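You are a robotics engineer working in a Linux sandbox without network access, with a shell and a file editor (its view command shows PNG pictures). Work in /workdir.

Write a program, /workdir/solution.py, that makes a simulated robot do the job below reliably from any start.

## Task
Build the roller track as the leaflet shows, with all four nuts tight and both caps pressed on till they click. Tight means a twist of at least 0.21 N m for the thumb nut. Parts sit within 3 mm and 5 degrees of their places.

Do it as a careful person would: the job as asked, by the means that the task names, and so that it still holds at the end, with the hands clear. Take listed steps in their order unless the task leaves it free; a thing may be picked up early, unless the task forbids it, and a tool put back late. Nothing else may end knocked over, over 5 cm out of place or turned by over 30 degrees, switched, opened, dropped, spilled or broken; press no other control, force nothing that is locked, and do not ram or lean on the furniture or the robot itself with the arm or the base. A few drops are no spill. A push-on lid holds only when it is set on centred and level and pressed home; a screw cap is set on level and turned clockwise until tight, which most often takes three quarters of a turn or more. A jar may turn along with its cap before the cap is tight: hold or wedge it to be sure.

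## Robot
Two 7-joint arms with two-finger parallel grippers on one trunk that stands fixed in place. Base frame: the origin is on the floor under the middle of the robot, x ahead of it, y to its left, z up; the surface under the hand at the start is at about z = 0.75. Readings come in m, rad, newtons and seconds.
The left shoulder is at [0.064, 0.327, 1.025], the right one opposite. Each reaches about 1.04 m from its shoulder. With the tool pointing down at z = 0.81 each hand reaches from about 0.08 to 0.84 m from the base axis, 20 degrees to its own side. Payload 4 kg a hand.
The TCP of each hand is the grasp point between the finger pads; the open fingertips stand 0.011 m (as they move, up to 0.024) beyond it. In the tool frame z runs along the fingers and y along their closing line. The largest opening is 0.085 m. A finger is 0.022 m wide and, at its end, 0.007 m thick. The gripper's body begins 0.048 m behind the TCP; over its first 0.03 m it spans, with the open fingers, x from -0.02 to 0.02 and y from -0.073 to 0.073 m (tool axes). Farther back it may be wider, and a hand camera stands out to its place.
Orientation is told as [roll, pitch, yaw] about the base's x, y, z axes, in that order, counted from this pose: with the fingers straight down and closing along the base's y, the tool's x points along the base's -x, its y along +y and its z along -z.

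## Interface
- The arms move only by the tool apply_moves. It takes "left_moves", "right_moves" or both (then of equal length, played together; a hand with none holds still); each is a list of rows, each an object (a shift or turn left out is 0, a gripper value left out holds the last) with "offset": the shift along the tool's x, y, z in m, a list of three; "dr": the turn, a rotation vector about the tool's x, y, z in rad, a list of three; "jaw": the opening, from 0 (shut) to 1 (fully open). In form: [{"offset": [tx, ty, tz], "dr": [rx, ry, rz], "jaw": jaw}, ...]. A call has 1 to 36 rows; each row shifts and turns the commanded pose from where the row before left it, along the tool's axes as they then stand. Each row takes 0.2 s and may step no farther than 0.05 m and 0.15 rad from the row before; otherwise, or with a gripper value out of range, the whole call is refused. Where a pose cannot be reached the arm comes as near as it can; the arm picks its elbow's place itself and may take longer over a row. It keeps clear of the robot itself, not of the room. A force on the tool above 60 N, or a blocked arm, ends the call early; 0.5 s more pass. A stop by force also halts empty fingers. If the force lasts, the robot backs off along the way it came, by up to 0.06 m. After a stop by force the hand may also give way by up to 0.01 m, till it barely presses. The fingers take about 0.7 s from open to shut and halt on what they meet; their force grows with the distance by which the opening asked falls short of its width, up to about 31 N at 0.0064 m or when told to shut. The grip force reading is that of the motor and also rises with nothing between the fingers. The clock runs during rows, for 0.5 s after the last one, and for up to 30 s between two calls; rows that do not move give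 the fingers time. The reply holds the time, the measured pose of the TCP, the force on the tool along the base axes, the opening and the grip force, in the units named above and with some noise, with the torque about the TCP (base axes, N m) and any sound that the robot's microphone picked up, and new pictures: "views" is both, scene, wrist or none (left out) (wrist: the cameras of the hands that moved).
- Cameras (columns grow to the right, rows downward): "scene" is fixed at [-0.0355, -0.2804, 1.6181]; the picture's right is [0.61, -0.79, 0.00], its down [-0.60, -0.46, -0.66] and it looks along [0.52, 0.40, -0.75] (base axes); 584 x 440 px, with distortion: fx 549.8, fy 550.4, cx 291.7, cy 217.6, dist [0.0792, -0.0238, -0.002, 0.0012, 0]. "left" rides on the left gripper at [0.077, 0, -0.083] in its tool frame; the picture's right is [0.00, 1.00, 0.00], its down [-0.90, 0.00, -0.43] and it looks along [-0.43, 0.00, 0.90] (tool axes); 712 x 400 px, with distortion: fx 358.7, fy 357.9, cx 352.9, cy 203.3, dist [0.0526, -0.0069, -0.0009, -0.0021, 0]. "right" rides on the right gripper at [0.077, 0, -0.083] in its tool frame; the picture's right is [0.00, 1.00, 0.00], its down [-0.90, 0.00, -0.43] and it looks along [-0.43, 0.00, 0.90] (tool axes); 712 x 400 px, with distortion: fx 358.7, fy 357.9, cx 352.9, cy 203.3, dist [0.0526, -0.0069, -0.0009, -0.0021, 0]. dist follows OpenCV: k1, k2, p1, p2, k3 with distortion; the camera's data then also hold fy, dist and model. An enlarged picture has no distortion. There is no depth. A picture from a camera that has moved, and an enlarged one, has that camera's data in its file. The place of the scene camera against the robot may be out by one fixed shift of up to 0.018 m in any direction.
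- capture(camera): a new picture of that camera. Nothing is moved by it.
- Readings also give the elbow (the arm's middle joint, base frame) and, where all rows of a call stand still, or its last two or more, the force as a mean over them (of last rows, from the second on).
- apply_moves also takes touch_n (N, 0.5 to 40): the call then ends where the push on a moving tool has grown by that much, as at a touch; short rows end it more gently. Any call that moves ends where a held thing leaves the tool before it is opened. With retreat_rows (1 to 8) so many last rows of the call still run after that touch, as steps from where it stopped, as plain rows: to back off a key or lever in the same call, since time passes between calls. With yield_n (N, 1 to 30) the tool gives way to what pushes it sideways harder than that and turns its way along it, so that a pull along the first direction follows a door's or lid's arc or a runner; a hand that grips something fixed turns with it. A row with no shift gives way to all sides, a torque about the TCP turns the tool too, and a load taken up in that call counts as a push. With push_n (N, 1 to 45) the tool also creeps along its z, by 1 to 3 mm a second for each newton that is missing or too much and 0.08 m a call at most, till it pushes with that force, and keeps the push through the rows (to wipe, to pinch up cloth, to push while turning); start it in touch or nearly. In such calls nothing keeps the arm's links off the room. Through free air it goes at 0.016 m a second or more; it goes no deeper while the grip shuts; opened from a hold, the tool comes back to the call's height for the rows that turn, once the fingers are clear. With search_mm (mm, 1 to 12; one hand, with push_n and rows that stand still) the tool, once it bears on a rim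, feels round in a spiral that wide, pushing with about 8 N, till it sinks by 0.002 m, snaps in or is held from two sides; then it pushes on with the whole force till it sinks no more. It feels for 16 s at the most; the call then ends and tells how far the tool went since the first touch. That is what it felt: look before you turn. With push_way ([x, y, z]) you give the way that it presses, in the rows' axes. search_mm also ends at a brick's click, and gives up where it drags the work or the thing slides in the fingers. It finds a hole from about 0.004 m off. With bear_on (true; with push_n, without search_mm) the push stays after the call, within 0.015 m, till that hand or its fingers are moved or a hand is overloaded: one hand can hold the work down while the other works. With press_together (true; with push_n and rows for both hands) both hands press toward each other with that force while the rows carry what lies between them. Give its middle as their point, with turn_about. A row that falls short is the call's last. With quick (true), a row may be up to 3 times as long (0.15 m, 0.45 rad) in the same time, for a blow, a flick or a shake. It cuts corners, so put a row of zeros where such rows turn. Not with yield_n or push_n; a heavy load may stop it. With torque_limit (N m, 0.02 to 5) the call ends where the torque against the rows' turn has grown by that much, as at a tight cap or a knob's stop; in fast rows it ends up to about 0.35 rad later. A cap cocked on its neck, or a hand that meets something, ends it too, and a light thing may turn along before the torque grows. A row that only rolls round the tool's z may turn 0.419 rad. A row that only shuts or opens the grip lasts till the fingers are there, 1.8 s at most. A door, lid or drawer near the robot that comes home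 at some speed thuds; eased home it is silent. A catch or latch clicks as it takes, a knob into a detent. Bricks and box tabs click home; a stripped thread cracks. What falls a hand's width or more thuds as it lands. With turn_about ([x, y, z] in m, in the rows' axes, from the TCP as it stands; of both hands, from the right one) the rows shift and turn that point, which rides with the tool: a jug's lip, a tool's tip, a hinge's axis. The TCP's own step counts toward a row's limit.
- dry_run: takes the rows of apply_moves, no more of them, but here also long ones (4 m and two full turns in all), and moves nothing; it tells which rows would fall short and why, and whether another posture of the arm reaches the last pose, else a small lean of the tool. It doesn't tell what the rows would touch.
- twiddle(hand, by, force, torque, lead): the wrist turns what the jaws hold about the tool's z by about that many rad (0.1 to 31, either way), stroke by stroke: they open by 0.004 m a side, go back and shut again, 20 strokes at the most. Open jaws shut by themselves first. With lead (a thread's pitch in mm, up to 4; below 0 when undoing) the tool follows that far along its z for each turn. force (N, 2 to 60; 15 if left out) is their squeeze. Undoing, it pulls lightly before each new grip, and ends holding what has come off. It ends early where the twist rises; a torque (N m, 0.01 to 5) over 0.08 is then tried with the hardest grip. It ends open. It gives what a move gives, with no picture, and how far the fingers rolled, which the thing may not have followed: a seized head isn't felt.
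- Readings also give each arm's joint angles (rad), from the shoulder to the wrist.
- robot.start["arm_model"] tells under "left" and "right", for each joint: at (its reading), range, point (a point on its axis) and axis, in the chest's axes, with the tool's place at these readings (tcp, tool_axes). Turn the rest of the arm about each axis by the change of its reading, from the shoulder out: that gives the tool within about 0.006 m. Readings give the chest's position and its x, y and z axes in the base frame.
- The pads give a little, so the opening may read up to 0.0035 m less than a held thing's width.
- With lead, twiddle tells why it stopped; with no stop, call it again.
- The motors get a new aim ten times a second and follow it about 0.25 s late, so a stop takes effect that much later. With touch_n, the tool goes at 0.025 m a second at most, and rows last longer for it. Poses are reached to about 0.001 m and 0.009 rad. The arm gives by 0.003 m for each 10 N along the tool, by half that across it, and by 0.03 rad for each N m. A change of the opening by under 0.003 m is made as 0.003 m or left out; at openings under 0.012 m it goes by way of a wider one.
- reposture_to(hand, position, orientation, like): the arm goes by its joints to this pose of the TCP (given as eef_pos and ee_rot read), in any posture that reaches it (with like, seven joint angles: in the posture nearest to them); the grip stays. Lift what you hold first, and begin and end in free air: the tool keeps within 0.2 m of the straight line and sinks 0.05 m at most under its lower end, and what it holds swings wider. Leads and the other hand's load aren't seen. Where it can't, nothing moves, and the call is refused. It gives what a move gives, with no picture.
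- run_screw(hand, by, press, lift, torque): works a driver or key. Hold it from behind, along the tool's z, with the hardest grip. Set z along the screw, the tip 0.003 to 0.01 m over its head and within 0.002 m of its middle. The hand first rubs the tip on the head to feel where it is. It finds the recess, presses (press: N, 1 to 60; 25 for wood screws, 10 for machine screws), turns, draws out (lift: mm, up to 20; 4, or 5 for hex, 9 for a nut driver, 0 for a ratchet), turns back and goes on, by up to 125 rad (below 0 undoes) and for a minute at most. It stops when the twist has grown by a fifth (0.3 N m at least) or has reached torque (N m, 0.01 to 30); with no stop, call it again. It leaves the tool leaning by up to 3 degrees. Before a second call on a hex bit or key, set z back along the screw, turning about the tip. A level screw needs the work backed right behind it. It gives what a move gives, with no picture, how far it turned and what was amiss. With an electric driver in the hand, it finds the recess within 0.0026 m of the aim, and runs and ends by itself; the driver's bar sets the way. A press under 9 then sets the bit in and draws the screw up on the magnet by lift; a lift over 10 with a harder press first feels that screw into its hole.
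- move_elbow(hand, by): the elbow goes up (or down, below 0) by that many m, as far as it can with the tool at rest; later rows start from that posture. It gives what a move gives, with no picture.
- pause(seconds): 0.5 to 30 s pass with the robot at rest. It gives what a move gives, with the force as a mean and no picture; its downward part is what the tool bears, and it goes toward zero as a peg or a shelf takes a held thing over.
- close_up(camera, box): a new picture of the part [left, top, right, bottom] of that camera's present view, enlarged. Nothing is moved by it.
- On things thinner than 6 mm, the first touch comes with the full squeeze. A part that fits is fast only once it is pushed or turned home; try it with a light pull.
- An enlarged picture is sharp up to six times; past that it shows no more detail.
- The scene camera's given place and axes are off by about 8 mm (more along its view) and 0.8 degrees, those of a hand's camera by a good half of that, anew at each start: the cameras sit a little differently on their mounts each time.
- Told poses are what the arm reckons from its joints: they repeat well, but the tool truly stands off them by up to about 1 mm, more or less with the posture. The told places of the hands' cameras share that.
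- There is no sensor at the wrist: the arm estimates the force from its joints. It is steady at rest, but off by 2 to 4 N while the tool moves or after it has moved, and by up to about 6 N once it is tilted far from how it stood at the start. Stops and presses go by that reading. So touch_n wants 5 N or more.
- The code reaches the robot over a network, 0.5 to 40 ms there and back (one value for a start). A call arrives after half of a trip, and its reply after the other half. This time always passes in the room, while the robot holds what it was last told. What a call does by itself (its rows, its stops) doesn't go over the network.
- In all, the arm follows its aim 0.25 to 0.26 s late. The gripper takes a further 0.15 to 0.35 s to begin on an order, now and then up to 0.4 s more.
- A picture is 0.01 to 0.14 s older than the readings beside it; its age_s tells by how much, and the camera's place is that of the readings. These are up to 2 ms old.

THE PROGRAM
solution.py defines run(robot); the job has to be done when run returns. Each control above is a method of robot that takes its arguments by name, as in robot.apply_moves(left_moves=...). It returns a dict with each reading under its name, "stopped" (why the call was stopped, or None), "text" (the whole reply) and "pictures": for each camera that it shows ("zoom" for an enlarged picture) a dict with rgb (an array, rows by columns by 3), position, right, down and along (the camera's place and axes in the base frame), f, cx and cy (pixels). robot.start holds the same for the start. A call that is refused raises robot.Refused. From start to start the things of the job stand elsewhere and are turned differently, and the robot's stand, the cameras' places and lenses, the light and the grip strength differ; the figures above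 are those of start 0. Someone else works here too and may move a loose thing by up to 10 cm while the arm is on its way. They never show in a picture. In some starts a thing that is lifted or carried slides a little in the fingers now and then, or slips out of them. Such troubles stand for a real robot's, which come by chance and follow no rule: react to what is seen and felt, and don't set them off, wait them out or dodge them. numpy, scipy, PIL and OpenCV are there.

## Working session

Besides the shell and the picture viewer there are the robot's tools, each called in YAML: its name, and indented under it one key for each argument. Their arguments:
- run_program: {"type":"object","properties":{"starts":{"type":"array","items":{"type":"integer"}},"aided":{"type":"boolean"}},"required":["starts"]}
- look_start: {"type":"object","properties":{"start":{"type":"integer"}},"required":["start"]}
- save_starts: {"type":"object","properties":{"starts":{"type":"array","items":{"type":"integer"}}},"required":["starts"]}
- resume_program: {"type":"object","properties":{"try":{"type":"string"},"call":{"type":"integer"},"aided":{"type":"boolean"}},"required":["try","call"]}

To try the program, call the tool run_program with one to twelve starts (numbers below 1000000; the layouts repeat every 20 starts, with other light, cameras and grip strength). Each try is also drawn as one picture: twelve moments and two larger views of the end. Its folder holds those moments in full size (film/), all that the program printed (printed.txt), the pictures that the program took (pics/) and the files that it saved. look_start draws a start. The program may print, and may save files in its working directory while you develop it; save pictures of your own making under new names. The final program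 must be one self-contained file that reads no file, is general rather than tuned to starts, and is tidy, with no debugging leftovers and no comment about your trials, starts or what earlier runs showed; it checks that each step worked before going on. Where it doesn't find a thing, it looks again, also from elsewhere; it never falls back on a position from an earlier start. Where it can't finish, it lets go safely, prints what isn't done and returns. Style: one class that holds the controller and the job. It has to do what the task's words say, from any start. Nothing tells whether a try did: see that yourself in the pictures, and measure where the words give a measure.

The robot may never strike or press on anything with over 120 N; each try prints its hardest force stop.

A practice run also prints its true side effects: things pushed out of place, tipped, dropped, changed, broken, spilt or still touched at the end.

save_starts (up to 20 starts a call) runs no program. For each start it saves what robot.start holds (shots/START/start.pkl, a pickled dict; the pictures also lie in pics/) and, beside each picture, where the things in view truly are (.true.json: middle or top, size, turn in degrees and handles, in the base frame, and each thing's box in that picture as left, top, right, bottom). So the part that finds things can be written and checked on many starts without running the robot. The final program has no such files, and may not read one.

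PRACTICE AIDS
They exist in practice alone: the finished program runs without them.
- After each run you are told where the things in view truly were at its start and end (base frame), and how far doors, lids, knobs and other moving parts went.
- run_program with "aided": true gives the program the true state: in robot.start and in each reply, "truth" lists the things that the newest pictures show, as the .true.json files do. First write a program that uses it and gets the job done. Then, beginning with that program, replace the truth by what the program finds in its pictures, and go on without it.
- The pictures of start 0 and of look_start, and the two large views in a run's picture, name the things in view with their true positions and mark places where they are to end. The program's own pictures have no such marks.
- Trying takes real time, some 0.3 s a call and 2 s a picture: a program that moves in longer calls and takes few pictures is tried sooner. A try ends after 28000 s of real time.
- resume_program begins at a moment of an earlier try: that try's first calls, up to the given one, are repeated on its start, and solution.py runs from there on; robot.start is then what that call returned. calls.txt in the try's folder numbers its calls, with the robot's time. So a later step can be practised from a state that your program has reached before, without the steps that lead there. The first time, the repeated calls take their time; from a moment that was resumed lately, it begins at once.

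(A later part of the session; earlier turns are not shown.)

```bash
cd /workdir; cat src/a_geometry.py src/b0_head.py src/b_vision.py
```

```text
"""Builds the roller track: six rollers, two guide rails, four thumb nuts, the end stop and two caps.

Each part is found in the hand cameras' pictures by fitting the outline of its known shape, is gripped in a way that
suits both where it lies and where it belongs, is measured again in the fingers, and is looked at once it is in place.
Poses are 4 x 4 matrices; lengths are in metres and angles in radians.
"""
import re
from itertools import product
from types import SimpleNamespace as Record

import cv2
import numpy as np
from numpy.linalg import inv, norm
from scipy.linalg import block_diag
from scipy.spatial.transform import Rotation

X, Y, UP = np.eye(3)
QUARTER = np.pi / 2
SIDE = {'left': 1, 'right': -1}
FINGERS_DOWN = np.diag([-1.0, 1.0, -1.0, 1.0])
FULL_OPENING = 0.085
TABLE = 0.75                 # about; the true height is measured
CELL = 0.003                 # of the top views
FINE = CELL / 3              # of the height map
HEADROOM = 0.066             # between the TCP and the highest thing, on the way from place to place
HOVER = 0.06                 # how far above a grip the hand takes its last look
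PITCH = 0.001                # of the studs' thread
GLANCING = 0.27              # sine of the angle under which a face mirrors the wood instead of showing its paint
PATIENCE = 12                # setbacks in a row, with nothing gained, after which the job is given up
TIGHT = 0.4                  # N m; well over the 0.21 asked for, as the wrist's estimate is rough
GIVE = 0.0003                # m that a pressing hand shifts its aim for each newton of side force
ELBOW_UP = [-1.0, 0.4, -0.5, 1.6, 0.2, 1.3, 1.8]    # joint angles that a parked arm keeps near
# From where a hand looks over the table: how far ahead, how far to its own side, and how far turned to that side.
LOOKOUTS = [(0.44, 0.32, 1.57), (0.62, 0.32, 1.57), (0.62, 0.26, 0.6), (0.54, 0.16, 1.57), (0.54, -0.02, 1.57),
            (0.42, 0.08, 0.2)]


# ---------------------------------------------------------------- poses

def unit(vectors):
    return vectors / (norm(vectors, axis=-1, keepdims=True) + 1e-12)


def dot(a, b):
    return np.sum(a * b, axis=-1)


def ramp(value, zero, one):
    return np.clip((value - zero) / (one - zero), 0, 1)


def pose(at=(0, 0, 0), turn=(0, 0, 0)):
    """The pose with this position and this rotation vector."""
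    result = np.eye(4)
    result[:3, :3], result[:3, 3] = Rotation.from_rotvec(np.array(turn, float)).as_matrix(), at
    return result


def turn_of(poses):
    return Rotation.from_matrix(poses[..., :3, :3]).as_rotvec()


def placed(where, points):
    return points @ where[:3, :3].T + where[:3, 3]


def nudged(where, shift=(0, 0, 0), turn=(0, 0, 0)):
    """A pose shifted, and turned about its own origin, in the base's axes."""
    return pose(where[:3, 3] + shift, turn) @ pose(-where[:3, 3]) @ where


def raised(where, height):
    return pose(height * UP) @ where


def tool_pose(at, yaw, lean=(0, 0, 0)):
    """Fingers down, turned about the vertical and then leant by a level rotation vector."""
    return pose(at, lean) @ pose(turn=yaw * UP) @ FINGERS_DOWN


def righting(axis):
    """The rotation vector that takes the vertical to this direction."""
    about = np.cross(UP, axis)
    return unit(about) * np.arctan2(norm(about), axis[2])


def yaw_and_lean(tool, near):
    """The inverse of tool_pose, with the yaw taken within half a turn of `near`."""
    lean = righting(-tool[:3, 2])
    level = pose(turn=-lean) @ tool @ FINGERS_DOWN
    return near + (np.arctan2(level[1, 0], level[0, 0]) - near + np.pi) % (2 * np.pi) - np.pi, lean


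def spins(count, axis=UP):
    return np.array([pose(turn=axis * 2 * np.pi * k / count) for k in range(count)])


# ---------------------------------------------------------------- shapes

def ring(radius, z, x=0.0, y=0.0, count=32):
    angle = np.arange(count) * 2 * np.pi / count
    return np.column_stack([x + radius * np.cos(angle), y + radius * np.sin(angle), np.full(count, z)])


def along_edges(starts, ends, lefts, rights, spacing):
    """Points along edges, each with the edge's direction and the normals of the faces to its left and right."""
    rows = []
    for start, end, left, right in zip(*np.broadcast_arrays(starts, ends, lefts, rights)):
        count = max(1, round(norm(end - start) / spacing))
        rows += [[start + (end - start) * (k + 0.5) / count, unit(end - start), left, right] for k in range(count)]
    return np.array(rows)


def piece(low, high, paint=None, spacing=0.004):
    """A convex solid between two rings of corners. Its outline is looked for where it has a paint."""
    next_low, next_high = np.roll(low, -1, 0), np.roll(high, -1, 0)
    sides = unit(np.cross(next_low - low, high - low))
    normals = np.vstack([sides, -UP, UP])
    faces = np.column_stack([normals, dot(normals, np.vstack([low, low[0], high[0]]))])
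    edges = paint and np.vstack([along_edges(low, high, np.roll(sides, 1, 0), sides, spacing),
                                 along_edges(high, next_high, UP, sides, spacing),
                                 along_edges(low, next_low, sides, -UP, spacing)])
    return Record(faces=faces, corners=np.vstack([low, high]), paint=paint, edges=edges)


def block(x, y, z, *looks, **more):
    (x0, x1), (y0, y1) = sorted(x), sorted(y)
    return piece(*[np.array([[x0, y0, h], [x1, y0, h], [x1, y1, h], [x0, y1, h]]) for h in z], *looks, **more)


def rod(radius, z, *looks, x=0.0, y=0.0, count=32, **more):
    return piece(*[ring(radius, h, x, y, count) for h in z], *looks, **more)


def rim(radius, z, x=0.0):
    """A circle on a part's upper (z above 0) or lower side that shows as a step in brightness."""
    corners = ring(radius / np.cos(np.pi / 16), z, x, count=16)
    return Record(paint='rim', edges=along_edges(corners, np.roll(corners, -1, 0), np.sign(z) * UP, 0 * UP, 1))


def band(radius, z):
    """A circle round a part's girth, beyond which it is darker toward its end."""
    corners = ring(radius, z)[::-1 if z > 0 else 1]
    ends = np.roll(corners, -1, 0)
    return Record(paint='band', edges=along_edges(corners, ends, unit((corners + ends) * [1, 1, 0]), 0 * UP, 1))


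def faces_at(where, solid):
    normals = solid.faces[:, :3] @ where[:3, :3].T
    return np.column_stack([normals, solid.faces[:, 3] + normals @ where[:3, 3]])


def span(faces, origins, ways, margin=0.0):
    """At which t the lines origin + t * way enter and leave a convex solid; they miss it if entry comes last."""
    speed = ways @ faces[:, :3].T
    speed = np.where(abs(speed) < 1e-9, 1e-9, speed)
    t = (faces[:, 3] + margin - origins @ faces[:, :3].T) / speed
    return np.where(speed < 0, t, -np.inf).max(-1), np.where(speed > 0, t, np.inf).min(-1)


def tip_length(opening):
    """How far the fingertips stand beyond the TCP: they swing on an arc."""
    return np.sqrt(0.057 ** 2 - (opening / 2 - 0.006) ** 2) - 0.033


def finger_blocks(opening):
    half, tip = opening / 2, tip_length(opening)
    return [block((-wide, wide), (side * (half + inner), side * min(half + outer, 0.075)), (tip - back, tip - front))
            for side in (-1, 1) for wide, inner, outer, front, back in
            ((0.011, 0, 0.008, 0, 0.038), (0.011, 0.004, 0.014, 0.012, 0.05),
             (0.016, 0.004, 0.03, 0.044, 0.064), (0.02, 0.004, 0.042, 0.062, 0.08))]


def filling(blocks, spacing):
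    """Points that fill upright blocks."""
    grids = [np.meshgrid(*[np.linspace(low, high, int((high - low) / spacing) + 2)
                           for low, high in zip(each.corners.min(0), each.corners.max(0))]) for each in blocks]
    return np.vstack([np.stack(grid, -1).reshape(-1, 3) for grid in grids])


HAND_BODY = filling([block((-0.024, 0.024), (-0.077, 0.077), (-0.08, -0.045)),
                     block((-0.046, 0.046), (-0.05, 0.05), (-0.2, -0.08)),
                     block((0.03, 0.102), (-0.05, 0.05), (-0.125, -0.066))], 0.01)


# ---------------------------------------------------------------- the kit

def make_kind(name, pieces, rims=(), rests=((0, 0, 0),), round_=False, reversible=False, paint=None,
              home=None, **more):
    """A kind of part. `rests` are the ways it can lie, the right way first; `twins` turn it into itself."""
    twins = spins(24) if round_ else spins(2)
    if reversible:
        twins = np.vstack([twins, twins @ pose(turn=np.pi * Y)])
    outline = {}
    for each in [*pieces, *rims]:
        if each.paint:
            outline.setdefault(each.paint, []).append(each.edges)
    corners = np.vstack([each.corners for each in pieces])
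    rests = [pose(turn=turn) for turn in rests]
    return Record(name=name, pieces=pieces, outline={paint: np.vstack(edges) for paint, edges in outline.items()},
                  paint=paint or pieces[0].paint, corners=corners, twins=twins, round=round_, home=home,
                  rests=[raised(rest, -placed(rest, corners)[:, 2].min()) for rest in rests], **more)


STUDS = [(x, y) for y in (-0.085, 0.115) for x in (-0.085, 0.085)]
PEGS = [(x, -0.153) for x in (-0.045, 0.045)]

# The frame's origin is on the surface under its middle; x runs across it and y along it, away from the pegs.
FRAME = make_kind(
    'frame',
    [block((side * 0.076, side * 0.097), (-0.165, 0.165), (0.004, 0.04), 'blue', spacing=0.005) for side in (-1, 1)]
    + [block((-0.096, 0.096), (-0.165, -0.141), (0.004, 0.04), 'blue'),
       block((-0.096, 0.096), (0.145, 0.165), (0.003, 0.016), 'blue')]
    + [rod(0.003, (0.04, 0.066), x=x, y=y, count=8) for x, y in STUDS]
    + [rod(0.004, (0.04, 0.079), x=x, y=y, count=8) for x, y in PEGS],
    plan_size=(0.194, 0.33))
SHADE = block((-0.078, 0.078), (-0.036, 0.036), (0, 0.03))

# `widths` are gripped across the part's y (and z), in its middle or `shifts` to one side; the fingertips reach `bite`
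# past `waist`, at least `least_bite`; `entry` is how far above its seat the part first meets the frame.
ROLLER = make_kind(
    'roller', [rod(0.012, (-0.068, 0.068)), rod(0.0125, (-0.074, -0.068), 'black'),
               rod(0.0125, (0.068, 0.074), 'black'), rod(0.004, (-0.092, 0.092), count=8)],
    [band(0.0125, z) for z in (-0.068, 0.068)],
    rests=[QUARTER * Y], round_=True, reversible=True, paint='steel', plan_size=(0.136, 0.022),
    widths=[0.025], shifts=[], waist=0.0, bite=0.011, least_bite=0.005, entry=0.011,
    seats=[pose((0, -0.11 + 0.05 * k, 0.034), QUARTER * Y) for k in range(6)])
RAIL = make_kind(
    'guide rail', [block((-0.145, 0.145), (-0.0095, 0.0095), (-0.007, 0.007), 'yellow', spacing=0.005)],
    [rim(0.0036, z, x) for z in (-0.007, 0.007) for x in (-0.1, 0.1)],
    rests=[(0, 0, 0), QUARTER * X], reversible=True, plan_size=(0.29, 0.022),
    widths=[0.019], shifts=[], waist=0.0, bite=0.0045, least_bite=-0.003, entry=0.026,
    seats=[pose((x, 0.015, 0.047), QUARTER * UP) for x in (-0.085, 0.085)])
NUT = make_kind(
    'thumb nut', [rod(0.0139, (-0.002, 0.008), 'black'), rod(0.007, (-0.008, -0.001), 'black', count=16)],
    [rim(0.0032, 0.008), rim(0.0032, -0.008)],
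    rests=[(0, 0, 0), QUARTER * Y, np.pi * Y, 0.71 * Y], round_=True, home=0.062, plan_size=(0.029, 0.029),
    widths=[0.028], shifts=[0.005], waist=0.003, bite=0.007, least_bite=-0.002, entry=0.006,
    seats=[pose((x, y, 0.068)) for x, y in STUDS])
STOP = make_kind(
    'end stop', [block((-0.068, 0.068), (-0.01, 0.01), (-0.015, 0.015), 'red')],
    [rim(0.0047, z, x) for z in (-0.015, 0.015) for x in (-0.045, 0.045)],
    rests=[(0, 0, 0), QUARTER * Y, QUARTER * X], reversible=True, plan_size=(0.138, 0.03),
    widths=[0.02, 0.03], shifts=[0.025, 0.045], waist=0.0, bite=0.006, least_bite=-0.006, entry=0.039,
    seats=[pose((0, -0.153, 0.055))])
CAP = make_kind(
    'cap', [rod(0.008, (-0.008, 0.005), 'steel', spacing=0.0016),
            piece(ring(0.008, 0.005), ring(0.005, 0.008), 'steel', spacing=0.0016)],
    [rim(0.005, 0.008), rim(0.008, 0.005), rim(0.008, -0.008), rim(0.0043, -0.008)],
    rests=[(0, 0, 0), QUARTER * Y, np.pi * Y, 1.5 * QUARTER * Y], round_=True, home=0.078, plan_size=(0.018, 0.018),
    widths=[0.016], shifts=[0.005], waist=0.0, bite=0.004, least_bite=-0.003, entry=0.006,
    seats=[pose((x, y, 0.081)) for x, y in PEGS])
LEAFLET_ORDER = [ROLLER, RAIL, NUT, STOP, CAP]
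ORDER_OF = {kind.name: step for step, kind in enumerate(LEAFLET_ORDER)}


# ---------------------------------------------------------------- pictures

def likeness(rgb, paint):
    """How much each colour looks like a paint, from 0 to 1. Colours are scaled so that bare wood is (1.1, 1, 0.8)."""
    red, green, blue = np.moveaxis(np.log(rgb + 0.06), -1, 0)
    cool, light = blue - red, rgb[..., 1]
    neutral = ramp(cool, -0.27, 0.02) * ramp(cool, 0.6, 0.4)
    if paint == 'blue':
        return 0.6 * ramp(cool, -0.28, 0.1) + 0.4 * ramp(cool, 0.2, 0.6)
    if paint == 'yellow':
        return ramp(cool, -0.5, -0.9) * ramp(green - red, -0.65, -0.45)
    if paint == 'red':
        return ramp(green - red, -0.35, -0.7)
    if paint == 'black':
        return ramp(light, 1.45, 0.6) * ramp(cool, -0.3, -0.05) * ramp(cool, 0.65, 0.45)
    if paint == 'steel':
        return neutral * ramp(light, 0.3, 1.2)
    return red + green + blue


def project(view, camera, points):
    """The pixels at which points show, and their depths."""
    local = (points - camera[:3, 3]) @ camera[:3, :3]
    depth = np.maximum(local[..., 2], 1e-3)
    x, y = local[..., 0] / depth, local[..., 1] / depth
    k1, k2, p1, p2 = view.lens[:4]
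    square = np.minimum(x * x + y * y, 2.5)
    swell = 1 + k1 * square + k2 * square ** 2
    bent = np.stack([x * swell + 2 * p1 * x * y + p2 * (square + 2 * x * x),
                     y * swell + p1 * (square + 2 * y * y) + 2 * p2 * x * y], -1)
    return (bent * view.focal + view.middle).astype(np.float32), depth


def inside(view, pixels, margin=3):
    return np.all((pixels > margin) & (pixels < np.array(view.rgb.shape[1::-1]) - 1 - margin), axis=-1)


def sample(picture, pixels):
    return cv2.remap(picture, pixels, None, cv2.INTER_LINEAR, borderMode=cv2.BORDER_REPLICATE)


class RollerTrack:
    """Drives the robot through the job. A step that goes wrong raises RuntimeError and is tried afresh."""

    def __init__(self, robot):
        self.robot, self.state = robot, robot.start
        joints = {hand: np.array(robot.start['arm_model'][hand]['point']) for hand in SIDE}
        self.shoulder = {hand: robot.start['chest position'] + points[1] @ np.array(robot.start['chest axes'])
                         for hand, points in joints.items()}
        links = np.diff([*joints['left'][1::2], robot.start['arm_model']['left']['tcp']], axis=0)
        self.upper_arm, self.forearm, self.hand_length = norm(links, axis=1)
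        self.mount = {hand: np.eye(4) for hand in SIDE}
        self.gain, self.calibrated = {}, set()
        self.first_view = {hand: self.make_view(hand, robot.start['pictures'][hand]) for hand in SIDE}
        self.on_tool = {hand: inv(view.tool) @ view.told for hand, view in self.first_view.items()}
        self.grid = np.dstack(np.meshgrid(np.arange(0.2, 0.98, CELL), np.arange(-0.66, 0.66, CELL), indexing='ij'))
        self.surface = TABLE
        self.overview, self.surveys, self.misses, self.snags = [], 0, [], []
        self.back_edge = 0.0
        self.frame, self.parts, self.put_in = None, [], {}
        self.held, self.clicks = None, 0
        self.parked = set()

    # ------------------------------------------------------------ measuring in pictures

    def make_view(self, hand, picture):
        axes = np.column_stack([picture[name] for name in ('right', 'down', 'along')])
        told, tool = pose(picture['position'], turn_of(axes)), self.tool(hand)
        return Record(hand=hand, told=told, tool=tool, lens=picture.get('dist', np.zeros(5)), uncluttered=False,
                      rgb=cv2.GaussianBlur(np.asarray(picture['rgb'], np.float32), (0, 0), 0.7),
                      focal=np.array([picture['f'], picture.get('fy', picture['f'])]),
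                      middle=np.array([picture['cx'], picture['cy']]),
                      fingers=[faces_at(tool, each) for each in finger_blocks(self.opening(hand))])

    def camera(self, view):
        return view.told @ self.mount[view.hand]

    def balance(self, hand, views):
        """Scales a camera's colours by the wood, which fills most of its pictures."""
        rgb = np.vstack([view.rgb[:240:4, ::4].reshape(-1, 3) for view in views])
        wood = rgb[(rgb[:, 0] > 1.1 * rgb[:, 2]) & (rgb[:, 0] < 2 * rgb[:, 2])]
        self.gain[hand] = (np.array([1.1, 1, 0.8]) / np.median(wood, axis=0)).astype(np.float32)

    def solids_near(self, part):
        """The faces of the other known things that may hide a part."""
        return [faces_at(other.pose, each) for other in self.known() if other is not part
                for each in other.kind.pieces
                if norm(placed(other.pose, each.corners.mean(0)) - part.pose[:3, 3]) < 0.25]

    def trace(self, kind, where, view, reach, screens):
        """Looks for the outline of a part within `reach` of where it should show.

        Gives, for each point of it that should be in sight: its place, the outward direction across the line of
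        sight, the size of a pixel there, how far out the edge lies (nan if none), and how like the paint it is beyond.
        """
        camera = self.camera(view)
        eye, found = camera[:3, 3], []
        for paint, edges in kind.outline.items():
            points, (ways, lefts, rights) = placed(where, edges[:, 0]), edges[:, 1:].swapaxes(0, 1) @ where[:3, :3].T
            sight = points - eye
            facing = -dot(unit(sight), np.array([lefts, rights]))
            side = 1 * (facing[0] > 0) - 1 * (facing[1] > 0)
            side[(facing.max(0) < GLANCING) & (dot(lefts, rights) < 0.5)] = 0
            pixels, depth = project(view, camera, points)
            crosswise = norm(np.cross(unit(sight), ways), axis=1) > 0.2
            keep = np.flatnonzero((side != 0) & inside(view, pixels, 5) & crosswise)
            for each in kind.pieces:
                enter, leave = span(faces_at(where, each), eye, sight[keep], -0.0002)
                keep = keep[(enter > leave) | ((enter > 0.999) & (paint != each.paint))]
            for faces in view.fingers + screens:
                enter, leave = span(faces, eye, sight[keep], 0.0005)
                keep = keep[(enter > leave) | (enter > 0.99)]
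            if len(keep):
                outward = unit(np.cross(sight[keep], ways[keep])) * side[keep, None]
                pixel = depth[keep] / view.focal[0]
                offset, beyond = self.edge_offsets(view, paint, points[keep], ways[keep], outward, pixel, reach)
                found.append(np.column_stack([points[keep], outward, pixel, offset, beyond]))
        return np.vstack(found) if found else np.zeros((0, 9))

    def edge_offsets(self, view, paint, points, ways, outward, pixel, reach):
        """Where, along short lines across an outline, the paint gives way, and how like it their outer ends are."""
        reach = np.maximum(reach, 2.5 * pixel)
        step = np.maximum(0.5 * pixel, reach / 24)
        half, gap = int(np.median(reach / step)) + 1, max(2, int(np.median(2 * pixel / step)))
        marks = np.arange(-half - gap, half + gap + 1)
        lines = points[:, None] + (step[:, None] * marks)[..., None] * outward[:, None]
        spread = ways * np.maximum(1.3 * pixel, 0.0003)[:, None]
        camera = self.camera(view)
        rgb = np.mean([sample(view.rgb, project(view, camera, lines + k * spread[:, None])[0]) for k in (-1, 0, 1)], 0)
        rgb *= self.gain[view.hand]
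        like, light = likeness(rgb, paint), likeness(rgb, 'rim')
        drop, contrast = like[:, :-2 * gap] - like[:, 2 * gap:], abs(light[:, :-2 * gap] - light[:, 2 * gap:])
        if paint == 'steel' and view.uncluttered:    # there, faces that mirror the dark can be told too
            drop = np.maximum(drop, np.minimum(contrast, 1) / 2)
        drop = np.clip(contrast if paint == 'rim' else drop, 0, 1)
        change = (rgb[:, 2:] - rgb[:, :-2])[:, gap - 1:len(marks) - gap - 1]
        if paint in ('blue', 'yellow', 'red'):
            tone = unit(np.sum(rgb * like[..., None] ** 4, axis=1, keepdims=True))
            change = change - 0.85 * tone * dot(change, tone)[..., None]    # mere shading makes no outline
        change = norm(change, axis=2)
        marks = marks[gap:-gap]
        best = np.argmax(drop * np.sqrt(change) * (1 - 0.4 * (marks / half) ** 2), axis=1)
        rows = np.arange(len(best))
        peak = change * (abs(marks - marks[best, None]) <= gap)
        peak = np.clip(peak - 0.7 * peak.max(1, keepdims=True), 0, None) + 1e-12
        offset = step * (peak @ marks) / peak.sum(1)
        offset[(drop[rows, best] <= 0.2) | (abs(offset) >= reach)] = np.nan
        return offset, like[:, -1] * (paint not in ('rim', 'band'))

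    def fit(self, kind, start, views, spread, reach, screens=(), axes=np.eye(3), slide=(0, 0, 0), tune=False):
        """The pose near `start` at which a part's outline matches the views best.

        `spread` tells how far (3 shifts, 3 turns, along `axes`) it may be from `start`; the search begins `slide`
        away. With `tune`, the camera's place on the hand is fitted too. The outline may show a little swollen or
        shrunk. `support` is the share of the outline in sight that was found; `scores` tells it view by view, less the
        share that has more of the paint outside (which for a rail may be the other rail, and is just left out);
        `evidence` counts the points found against those missed.
        """
        spread = np.r_[spread, np.array([6e-3] * 3 + [0.012] * 3) * (1 if tune else 1e-6), 0.5]
        basis = block_diag(np.kron(np.eye(4), axes), 1)
        stiffness = basis @ np.diag(spread ** -2.0) @ basis.T
        where, total = nudged(start, slide), np.r_[slide, np.zeros(10)]
        for reach in [*np.geomspace(reach, 0.001, 2 + int(2.5 * np.log(reach / 0.001))), 0.001]:
            traces = [self.trace(kind, where, view, reach, list(screens)) for view in views]
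            slopes, offsets, weights = [], [], []
            for view, trace in zip(views, traces):
                trace, camera = trace[np.isfinite(trace[:, 7])], self.camera(view)
                points, outward, pixel = trace[:, :3], trace[:, 3:6], trace[:, 6]
                slopes.append(np.column_stack([
                    outward, np.cross(points - where[:3, 3], outward), -outward @ camera[:3, :3],
                    np.cross(camera[:3, 3] - points, outward) @ camera[:3, :3], pixel]))
                offsets.append(trace[:, 7] - total[12] * pixel)
                weights.append(1 / (1.5 * pixel + 0.0002) ** 2 / (1 + len(trace) / 100))
            slopes, offsets, weights = np.vstack(slopes), np.concatenate(offsets), np.concatenate(weights)
            change = np.zeros(13)
            for scale in (1, 0.5, 0.3, 0.25, 0.25):
                weighted = slopes.T * weights / (1 + ((offsets - slopes @ change) / (scale * reach + 0.0003)) ** 2)
                change = np.linalg.solve(weighted @ slopes + stiffness, weighted @ offsets - stiffness @ total)
            total += change
            where = nudged(where, change[:3], change[3:6])
            if tune:
                self.mount[views[0].hand] = self.mount[views[0].hand] @ pose(change[6:9], change[9:12])
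        misfits = [np.nan_to_num(trace[:, 7], nan=1) / (0.0004 + trace[:, 6]) for trace in traces]
        found = np.array([np.exp(-0.5 * misfit ** 2).sum() for misfit in misfits])
        spilt, sought = np.array([(trace[:, 8].sum(), len(trace)) for trace in traces]).T
        scores = found / (sought - spilt + 8) if kind is RAIL else (found - spilt) / (sought + 8)
        return Record(pose=where, support=found.sum() / (sought.sum() + 4), evidence=np.sum(found - sought / 2),
                      scores=scores)

    def top_view(self, views, height, pictures):
        """The mean of pictures, as seen on a level plane from above."""
        points = np.dstack([self.grid, np.full(self.grid.shape[:2], height)])
        total, count = 0, 0
        for view, picture in zip(views, pictures):
            camera = self.camera(view)
            clear = np.ones(view.rgb.shape[:2], np.float32)
            for each in finger_blocks(FULL_OPENING):
                corners = project(view, camera, placed(view.tool, each.corners))[0]
                cv2.fillConvexPoly(clear, cv2.convexHull(np.clip(corners, -2000, 2000).astype(np.int32)), 0)
            pixels, _ = project(view, camera, points)
            steep = unit(camera[:3, 3] - points)[..., 2]
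            weight = sample(cv2.erode(clear, np.ones((15, 15))), pixels) * inside(view, pixels)
            weight = weight * steep ** 6 * (steep > 0.6)
            total, count = total + sample(picture, pixels) * weight, count + weight
        return (total / (count + 1e-6)).astype(np.float32)

    def candidates(self, kind, views, height, paints):
        """Poses, likeliest first, at which a patch of a part's colour and size shows on a level plane."""
        masks = [np.max([likeness(view.rgb * self.gain[view.hand], paint) for paint in paints], 0) ** 2
                 for view in views]
        top = self.top_view(views, height, masks)
        length, width = kind.plan_size
        cells = int((np.hypot(length, width) / 2 + 0.012) / CELL)
        offsets = CELL * np.dstack(np.mgrid[-cells:cells + 1, -cells:cells + 1])
        yaws = np.arange(0, np.pi, np.pi / 48) if length != width else np.zeros(1)
        scores = []
        for yaw in yaws:
            along, across = np.moveaxis(abs(offsets @ pose(turn=yaw * UP)[:2, :2]), -1, 0)
            if length == width:
                out = np.hypot(along, across) - length / 2
            else:
                out = np.maximum(along - length / 2, across - width / 2)
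            body = (out < 0) & (out > -0.022)
            beside = ~body & (out < 0.012) & (out > -0.04)
            scores.append(cv2.filter2D(top, -1, (body / body.sum() - beside / beside.sum()).astype(np.float32)))
        score, found = np.max(scores, 0), []
        while score.max() > 0.25 and len(found) < 14:
            cell = np.unravel_index(np.argmax(score), score.shape)
            yaw = yaws[np.argmax([each[cell] for each in scores])]
            found.append(nudged(pose((*self.grid[cell], height), turn_of(kind.rests[0])), turn=yaw * UP))
            along, across = np.moveaxis(abs((self.grid - self.grid[cell]) @ pose(turn=yaw * UP)[:2, :2]), -1, 0)
            score[(along < 0.6 * length + 0.005) & (across < 0.6 * width + 0.005)] = 0
        return found
```

```bash
cd /workdir; cat src/c_motion.py src/d_world.py
```

```text
    # ------------------------------------------------------------ moving

    def call(self, control, **arguments):
        reply = getattr(self.robot, control)(**arguments)
        if 'left_eef_pos' in reply:
            self.state = reply
        self.clicks += 'snap' in reply['text']
        return reply

    def tool(self, hand):
        turn = Rotation.from_euler('xyz', self.state[hand + '_ee_rot']).as_rotvec()
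        return pose(self.state[hand + '_eef_pos'], turn) @ FINGERS_DOWN

    def opening(self, hand):
        return self.state[hand + '_width']

    def posture(self, hand, tools):
        """How an arm stands at tool poses, elbow up: its bearing and reach, and its wrist's twist, bend and droop."""
        along = tools[..., :3, 2]
        way = tools[..., :3, 3] - self.hand_length * along - self.shoulder[hand]
        stretch = norm(way, axis=-1, keepdims=True)
        cosine = np.clip((self.forearm ** 2 + stretch ** 2 - self.upper_arm ** 2) / (2 * self.forearm * stretch), -1, 1)
        level = unit(np.cross(UP, way))
        forearm = cosine * unit(way) + np.sqrt(1 - cosine ** 2) * np.cross(level, unit(way))
        twist = np.arctan2(-dot(forearm, tools[..., :3, 1]), -dot(forearm, tools[..., :3, 0])) % (2 * np.pi)
        return Record(bearing=np.arctan2(way[..., 1], way[..., 0]), way=way, forearm=forearm, twist=twist,
                      bend=np.arccos(np.clip(dot(forearm, along), -1, 1)), droop=dot(np.cross(level, forearm), along))

    def strain(self, hand, tools, lift=0.0):
        """How awkward tool poses are for an arm; infinite where it cannot take them and rise from them by `lift`."""
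        arm = self.posture(hand, tools)
        spare = self.upper_arm + self.forearm - 0.008 - norm(arm.way + lift * UP, axis=-1)
        lean, twist = np.arccos(np.clip(-tools[..., 2, 2], -1, 1)), abs(arm.twist - np.pi)
        cost = 3 * lean ** 2 + 0.6 * ramp(spare, 0.04, 0) ** 2 + ramp(twist, 1.8, 2.7) ** 2 + 0.03 * twist
        past_middle = -SIDE[hand] * (self.shoulder[hand][1] + arm.way[..., 1])
        possible = ((spare > 0) & (norm(arm.way[..., :2], axis=-1) > 0.24) & (past_middle < 0.28) & (twist < 2.7)
                    & (arm.bend > 0.4) & (arm.bend < 1.9) & (arm.droop > -0.1) & (lean < 1.14))
        return np.where(possible, cost, np.inf)

    def within_reach(self, hand, tool):
        """A tool pose, turned toward the line of the forearm and drawn toward the shoulder as far as needed."""
        arm = self.posture(hand, tool)
        tool = nudged(tool, turn=max(0, arm.bend - 1.92) * unit(np.cross(tool[:3, 2], arm.forearm)))
        way = self.posture(hand, tool).way
        level = np.sqrt((self.upper_arm + self.forearm - 0.015) ** 2 - way[2] ** 2)
        return nudged(tool, -unit(way * [1, 1, 0]) * max(0, norm(way[:2]) - level))

    def move(self, hand, *targets, step=0.045, jaw=None, **options):
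        """Takes the tool through poses in straight lines, and says why if it was stopped."""
        now, rows = self.tool(hand), []
        twist = np.pi - SIDE[hand] * self.state[hand + '_joint angles'][6]
        here = np.hstack([now[:3, 3], *yaw_and_lean(now, self.posture(hand, now).bearing + twist)])
        for target in targets:
            arm = self.posture(hand, target)
            there = np.hstack([target[:3, 3], *yaw_and_lean(target, arm.bearing + arm.twist)])
            change = there - here
            count = int(max(norm(change[:3]) / step, (abs(change[3]) + norm(change[4:])) / 0.14)) + 1
            for each in np.linspace(here, there, count + 1)[1:]:
                then = tool_pose(each[:3], each[3], each[4:])
                rows.append({'offset': (inv(now) @ then)[:3, 3].tolist(), 'dr': turn_of(inv(now) @ then).tolist()})
                now = then
            here = there
        if jaw is not None:
            rows[0]['jaw'] = min(jaw / FULL_OPENING, 1.0)
        self.parked.discard(hand)
        for first in range(0, len(rows), 36):
            stopped = self.call('apply_moves', **{hand + '_moves': rows[first:first + 36]}, **options)['stopped']
            if stopped:
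                return stopped
        return None

    def glide(self, hand, *targets, **options):
        """A move through free air, which has to arrive."""
        stopped = self.move(hand, *targets, **options)
        error = inv(self.tool(hand)) @ targets[-1]
        if stopped or norm(error[:3, 3]) > 0.008 or norm(turn_of(error)) > 0.05:
            raise RuntimeError(f'the {hand} hand did not get where it was going ({stopped})')

    def ceiling(self):
        """The height at which the empty hand passes over all that is known."""
        tops = [placed(part.pose, part.kind.corners)[:, 2].max() for part in self.parts]
        return HEADROOM + max([self.surface + FRAME.corners[:, 2].max(), *tops])

    def travel(self, hand, target, jaw=None):
        """Goes to a pose by way of a height that clears the work, with the other arm out of the way."""
        for other in SIDE.keys() - {hand}:
            self.park(other)
        now = self.tool(hand)
        error = inv(now) @ target
        if norm((target - now)[:2, 3]) < 0.015 and norm(turn_of(error)) < 0.15:
            return self.glide(hand, target, jaw=jaw)
        ceiling = self.ceiling()
        if self.held:
            ceiling += max(0, -min(placed(each @ self.held.grip, self.held.part.kind.corners)[:, 2].min() - each[2, 3]
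                                   for each in (now, target)) - 0.04)
        over = [self.within_reach(hand, raised(each, ceiling - each[2, 3])) if each[2, 3] < ceiling - 0.005 else each
                for each in (now, target)]
        self.glide(hand, *(over[1:] if over[0] is now else over), jaw=jaw)
        if over[1] is not target:
            self.glide(hand, target, step=0.03)

    def push(self, hand, force, shift=(0, 0, 0), **options):
        """Presses straight down with a force, after a shift of the arm's aim, and gives the reply's text."""
        offset, way = (np.array([shift, -UP]) @ self.tool(hand)[:3, :3]).tolist()
        rows = [{'offset': offset}] + [{}] * 7
        return self.call('apply_moves', **{hand + '_moves': rows}, push_n=force, push_way=way, **options)['text']

    def set_jaws(self, hand, opening):
        self.call('apply_moves', **{hand + '_moves': [{'jaw': min(opening / FULL_OPENING, 1.0)}]})

    def park(self, hand):
        """Takes an arm to its own side and gives it the posture that the plans count on."""
        if hand in self.parked:
            return
        now = self.tool(hand)
        if now[2, 3] < self.ceiling() + 0.06:
            self.move(hand, self.within_reach(hand, raised(now, self.ceiling() + 0.07 - now[2, 3])))
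        self.call('reposture_to', hand=hand, position=[0.34, 0.48 * SIDE[hand], TABLE + 0.28],
                  orientation=[0, 0, QUARTER * SIDE[hand]], like=ELBOW_UP)
        self.parked.add(hand)

    def look(self, hand, part=None):
        """A view from a hand's camera, enlarged round a part if one is given."""
        if part is None:
            return self.make_view(hand, self.call('capture', camera=hand)['pictures'][hand])
        wide = self.first_view[hand]
        camera = self.tool(hand) @ self.on_tool[hand] @ self.mount[hand]
        pixels, depth = project(wide, camera, placed(part.pose, part.kind.corners))
        size, margin = np.array(wide.rgb.shape[1::-1]), 0.014 * wide.focal[0] / np.median(depth)
        low, high = np.clip([pixels.min(0) - margin, pixels.max(0) + margin], 0, size)
        half = size * np.clip(np.max((high - low) / size), 0.25, 1) / 2
        middle = np.clip((low + high) / 2, half, size - half)
        box = [int(each) for each in (*(middle - half), *(middle + half))]
        return self.make_view(hand, self.call('close_up', camera=hand, box=box)['pictures']['zoom'])

    # ------------------------------------------------------------ knowing where things are

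    def known(self):
        return [self.frame] + self.parts if self.frame else []

    def seated(self, kind=None):
        return [part for part in self.parts if part.seat is not None and (kind is None or part.kind is kind)]

    def loose(self, kind=None):
        return [part for part in self.parts if part.seat is None and (kind is None or part.kind is kind)]

    def survey(self):
        """Looks over the table with both hands, each time from other places, and finds the frame and the parts."""
        self.overview = []
        ahead = (0, -0.06, 0.04)[self.surveys % 3]
        self.surveys += 1
        for hand in SIDE:
            self.park(hand)
        for hand in ('right', 'left'):
            for x, y, yaw in LOOKOUTS:
                spot = tool_pose((x + ahead, y * SIDE[hand], TABLE + 0.29), yaw * SIDE[hand])
                self.travel(hand, self.within_reach(hand, spot), jaw=FULL_OPENING)
                self.overview.append(self.look(hand))
            if hand not in self.calibrated:
                self.balance(hand, self.overview[-len(LOOKOUTS):])
                self.find_frame()
                self.calibrate(hand)
        self.find_frame()
        self.back_edge = max(self.back_edge, self.frame.pose[0, 3] + 0.11)
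        self.take_stock()

    def take_stock(self):
        """Finds out from the overview which parts are seated and where the others lie."""
        last_seen, self.parts = self.loose(), []
        for _ in range(2):    # the second time round, it is known which loose parts may hide seated ones
            self.review_seats()
            for kind in LEAFLET_ORDER:
                self.find_loose(kind, [part.pose for part in last_seen if part.kind is kind])
            if len(self.seated()) == len(self.put_in):
                break

    def review_seats(self):
        """Forgets the loose parts, and those of the uppermost kind that the overview does not show in their seats."""
        uppermost = max((ORDER_OF[part.kind.name] for part in self.put_in.values()), default=0)
        seats = [self.frame.pose @ part.seat for part in self.put_in.values()]
        self.parts = [part for part in self.loose() if all(norm((part.pose - seat)[:3, 3]) > 0.012 for seat in seats)]
        for part in sorted(self.put_in.values(), key=lambda each: ORDER_OF[each.kind.name]):
            part.pose = self.frame.pose @ part.seat
            part.views = self.best_views(part.pose[:3, 3])
            fastened = part.home or part.turned > 3
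            if fastened or ORDER_OF[part.kind.name] < uppermost or self.sits(part, part.seat):
                self.parts.append(part)
        self.parts = self.seated()

    def sits(self, part, seat):
        """Whether its views show a part in a seat."""
        where = self.frame.pose @ seat
        fit = self.fit(part.kind, where, part.views, [0.002] * 3 + [0.03] * 3, 0.004, self.solids_near(part))
        error = inv(where) @ fit.pose
        return fit.support > 0.45 and norm(error[:3, 3]) < 0.0035 and norm(turn_of(error)) < 0.06

    def loaded_frame(self):
        """The frame's shape, with what hides its outline: the parts seated on it and the shade under its rollers."""
        load = [faces_at(part.seat, each) + (0, 0, 0, 0.002) for part in self.seated() for each in part.kind.pieces]
        load += [faces_at(pose(part.seat[:3, 3] * Y), SHADE) for part in self.seated(ROLLER)]
        return Record(**{**vars(FRAME), 'pieces': FRAME.pieces + [Record(faces=faces, paint=None) for faces in load]})

    def find_frame(self):
        paints = ['blue'] + [kind.paint for kind in (RAIL, STOP) if self.seated(kind)]
        guesses = [nudged(guess, (self.surface - guess[2, 3]) * UP, turn * UP) for turn in (0, np.pi)
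                   for guess in self.candidates(FRAME, self.overview, self.surface + 0.04, paints)[:2]]
        spread = [0.02, 0.02, 1e-5 if self.calibrated else 0.01, 1e-5, 1e-5, 0.1]
        fits = [self.fit(self.loaded_frame(), guess, self.overview, spread, 0.015)
                for guess in guesses + ([self.frame.pose] if self.frame else [])]
        if not fits or max(fit.support for fit in fits) < 0.2:
            raise RuntimeError('the frame is not in sight')
        self.move_frame(max(fits, key=lambda fit: fit.evidence).pose)

    def move_frame(self, where):
        self.frame = self.frame or Record(kind=FRAME)
        self.frame.pose = pose((*where[:2, 3], self.surface), np.arctan2(where[1, 0], where[0, 0]) * UP)
        for part in self.seated():
            part.pose = self.frame.pose @ part.seat

    def calibrate(self, hand):
        """Finds how a camera sits on its hand, from views of the frame from several sides."""
        side, middle = SIDE[hand], self.frame.pose[:3, 3] + 0.03 * UP
        bearing = self.posture(hand, tool_pose(middle, 0)).bearing
        views = [view for view in self.overview if view.hand == hand]
        for twist, lean in ((0.8, (0, 0)), (1.6, (-0.5, 0)), (2.4, (0, 0.45)), (3.9, (0, 0))):
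            tool = tool_pose(middle, bearing + twist * side)
            tool = tool @ pose(turn=(lean[1] * side, lean[0], 0))
            camera = tool @ self.on_tool[hand]
            aim = camera[:3, 3] + 0.27 * unit(camera[:3, 2] - 0.15 * camera[:3, 1])
            self.travel(hand, self.within_reach(hand, nudged(tool, middle - aim)))
            views.append(self.look(hand))
        for twist in (1.5 * np.pi, 0.5 * np.pi):
            self.travel(hand, self.within_reach(hand, tool_pose(middle + 0.09 * UP, bearing + twist)))
            views.append(self.look(hand))
        if not self.calibrated:
            self.feel_surface(hand)
        self.match_camera(hand, views)

    def feel_surface(self, hand):
        """Finds the height of the surface by touching it, straight below the hand, with the closed fingertips."""
        start = self.tool(hand)
        on_table = raised(start, TABLE + tip_length(0) - start[2, 3])
        self.set_jaws(hand, 0)
        self.glide(hand, raised(on_table, 0.035))
        self.move(hand, raised(on_table, -0.015), step=0.005, touch_n=7)
        self.push(hand, 8)
        height = self.tool(hand)[2, 3] - tip_length(0)
        self.glide(hand, start, step=0.03)
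        if abs(height - TABLE) > 0.02:
            raise RuntimeError('the surface inside the frame could not be felt')
        self.surface = height
        self.move_frame(self.frame.pose)

    def match_camera(self, hand, views):
        """Fits the frame, with its pegs at either end, together with the place of a camera on its hand."""
        matches, spread = [], [0.02, 0.02, 1e-5, 0.001, 0.001, 0.1]
        for turn in (0, np.pi):
            where, self.mount[hand] = nudged(self.frame.pose, turn=turn * UP), np.eye(4)
            for reach in (0.015, 0.008, 0.003):
                fit = self.fit(FRAME, where, views, spread, reach, tune=True)
                where = fit.pose
            matches.append((fit, self.mount[hand]))
        fit, self.mount[hand] = max(matches, key=lambda match: match[0].evidence)
        if fit.support < 0.6:
            self.mount[hand] = np.eye(4)
            raise RuntimeError(f'the {hand} camera could not be matched to the frame')
        self.move_frame(fit.pose)
        self.calibrated.add(hand)

    def track_frame(self, view):
        """Follows shifts of the frame, which stands loose; the larger a shift, the more has to speak for it."""
        screens = [faces_at(part.pose, each) for part in self.loose() for each in part.kind.pieces]
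        if self.held:
            screens += [faces_at(view.tool @ self.held.grip, each) for each in self.held.part.kind.pieces]
        fits = [self.fit(self.loaded_frame(), self.frame.pose, [view], [far / 2, far / 2, 1e-5, 1e-5, 1e-5, 2 * far],
                         far, screens) for far in (0.001, 0.004, 0.015)]
        best = np.argmax([fit.evidence - doubt for fit, doubt in zip(fits, (0, 8, 20))])
        if fits[best].support > (0.55, 0.55, 0.75)[best]:
            self.move_frame(fits[best].pose)
        elif all(fit.support < 0.25 and fit.evidence < -25 for fit in fits):
            raise RuntimeError('the frame is not where it was')

    def find_loose(self, kind, last_seen):
        """Adds the parts of a kind that show best in the overview: on the table, on the work or where last seen."""
        missing, found = len(kind.seats) - len(self.seated(kind)), []
        if not missing:
            return
        low, high = [self.candidates(kind, self.overview, self.surface + kind.rests[0][2, 3] + lift, [kind.paint])
                     for lift in (0, 0.045)]
        for guess in low + [each for each in high if self.over_frame(each[:3, 3])] + last_seen:
            part = Record(kind=kind, pose=guess, seat=None, home=False, turned=0.0, views=self.best_views(guess[:3, 3]))
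            if not self.out_of_question(part):
                part.score = np.sort([0.2, *self.identify(part).scores])[-2:].mean()    # glare may spoil some views
                found.append(part)
        for part in sorted(found, key=lambda each: 0.1 * len(self.doubts(each)) - each.score):
            if missing and part.score > 0.44 and not self.out_of_question(part):
                self.parts.append(part)
                missing -= 1

    def doubts(self, part):
        """The directions from which a close look has failed to show a part at this place."""
        return [side for spot, side in self.misses if norm(spot - part.pose[:3, 3]) < 0.02]

    def over_frame(self, point):
        return np.all(abs(placed(inv(self.frame.pose), point)[:2]) < np.array(FRAME.plan_size) / 2 + 0.02)

    def best_views(self, point):
        """The views of the overview that show a point largest, past the fingers."""
        shown = []
        for view in self.overview:
            camera = self.camera(view)
            pixel, _ = project(view, camera, point)
            spans = [span(faces, camera[:3, 3], point - camera[:3, 3], 0.003) for faces in view.fingers]
            if inside(view, pixel, 15) and all(enter > leave for enter, leave in spans):
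                shown.append((norm(point - camera[:3, 3]), len(shown), view))
        return [view for _, _, view in sorted(shown)[:4]]

    def out_of_question(self, part):
        """Whether a place is off the table's height, beyond the rollers' rack, or filled by something that is known."""
        middle = part.pose[:3, 3]
        _, along, height = placed(inv(self.frame.pose), middle)
        return not part.views or not -0.008 < height < 0.11 or along > 0.43 or any(
            np.all(faces[:, :3] @ middle - faces[:, 3] < 0.003) for faces in self.solids_near(part))

    def identify(self, part):
        """Works out from its views where a loose part is and how it lies, preferring the plainest way that fits."""
        kind, screens = part.kind, self.solids_near(part)
        long = kind.plan_size[0] > 0.1
        shift = [0.01, 0.01, 0.004 if kind is ROLLER or len(part.views) < 2 else 0.01]

        def fit(guess, tilt, reach=0.004):
            return self.fit(kind, guess, part.views, shift + [tilt, tilt, 0.2], reach, screens)

        def better(best, others, margin):
            other = max(others, key=lambda each: each.evidence, default=best)
            return other if other.evidence > best.evidence + margin * (abs(best.evidence) + 25) else best

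        first = fit(part.pose, 0.03, 0.012 if long else 0.006)
        lengthwise = first.pose[:3, 2 if kind.round else 0]
        there = pose(first.pose[:3, 3], np.arctan2(lengthwise[1], lengthwise[0]) * UP)
        plainest = kind.rests[2 if kind is CAP and self.shows_bore(part.views, first.pose) else 0]
        best = fit(there @ pose(turn=turn_of(plainest)), 1e-5)
        doubtful = best.support < 0.75
        for rest in kind.rests[1:]:
            headed = abs(rest[2, 0]) < 0.5 if long else abs(rest[2, 2]) > 0.99
            guesses = there @ spins(1 if headed else 8) @ pose(turn=turn_of(rest)) if headed or doubtful else ()
            best = better(best, [fit(guess, 1e-5) for guess in guesses], 0.08)
        best = better(best, [fit(each.pose, 0.1 if long else 0.3) for each in (first, best)], 0.12)
        part.pose = self.unspun(best.pose) if kind.round else best.pose
        return best

    def look_closer(self, hand, part):
        """Adds a close look to what is known of a loose part, and tells how well the part shows in it."""
        part.views = part.views[-3:] + [self.look(hand, part)]
        part.views[-1].uncluttered = True
        score = self.identify(part).scores[-1]
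        if part.kind is CAP and score < 0.72 and len(part.views) > 1:    # it may have rolled, and is a blur from afar
            part.views = part.views[-1:]
            score = self.identify(part).scores[-1]
        return score

    def shows_bore(self, views, cap):
        """Whether the top of a standing cap is dark in the middle, as it is with the mouth up."""
        rings = cap[:3, 3] + np.array([ring(radius, 0.006) for radius in (0.002, 0.006)])
        shades = [sample(view.rgb, project(view, self.camera(view), rings)[0]).mean((1, 2)) for view in views]
        return any(middle < 0.65 * border for middle, border in shades)

    @staticmethod
    def unspun(where):
        """The pose of a round part, turned about its axis so that its y is level."""
        tilt, heading = np.arccos(np.clip(where[2, 2], -1, 1)), np.arctan2(where[1, 2], where[0, 2])
        return pose(where[:3, 3], heading * UP) @ pose(turn=tilt * Y)
```

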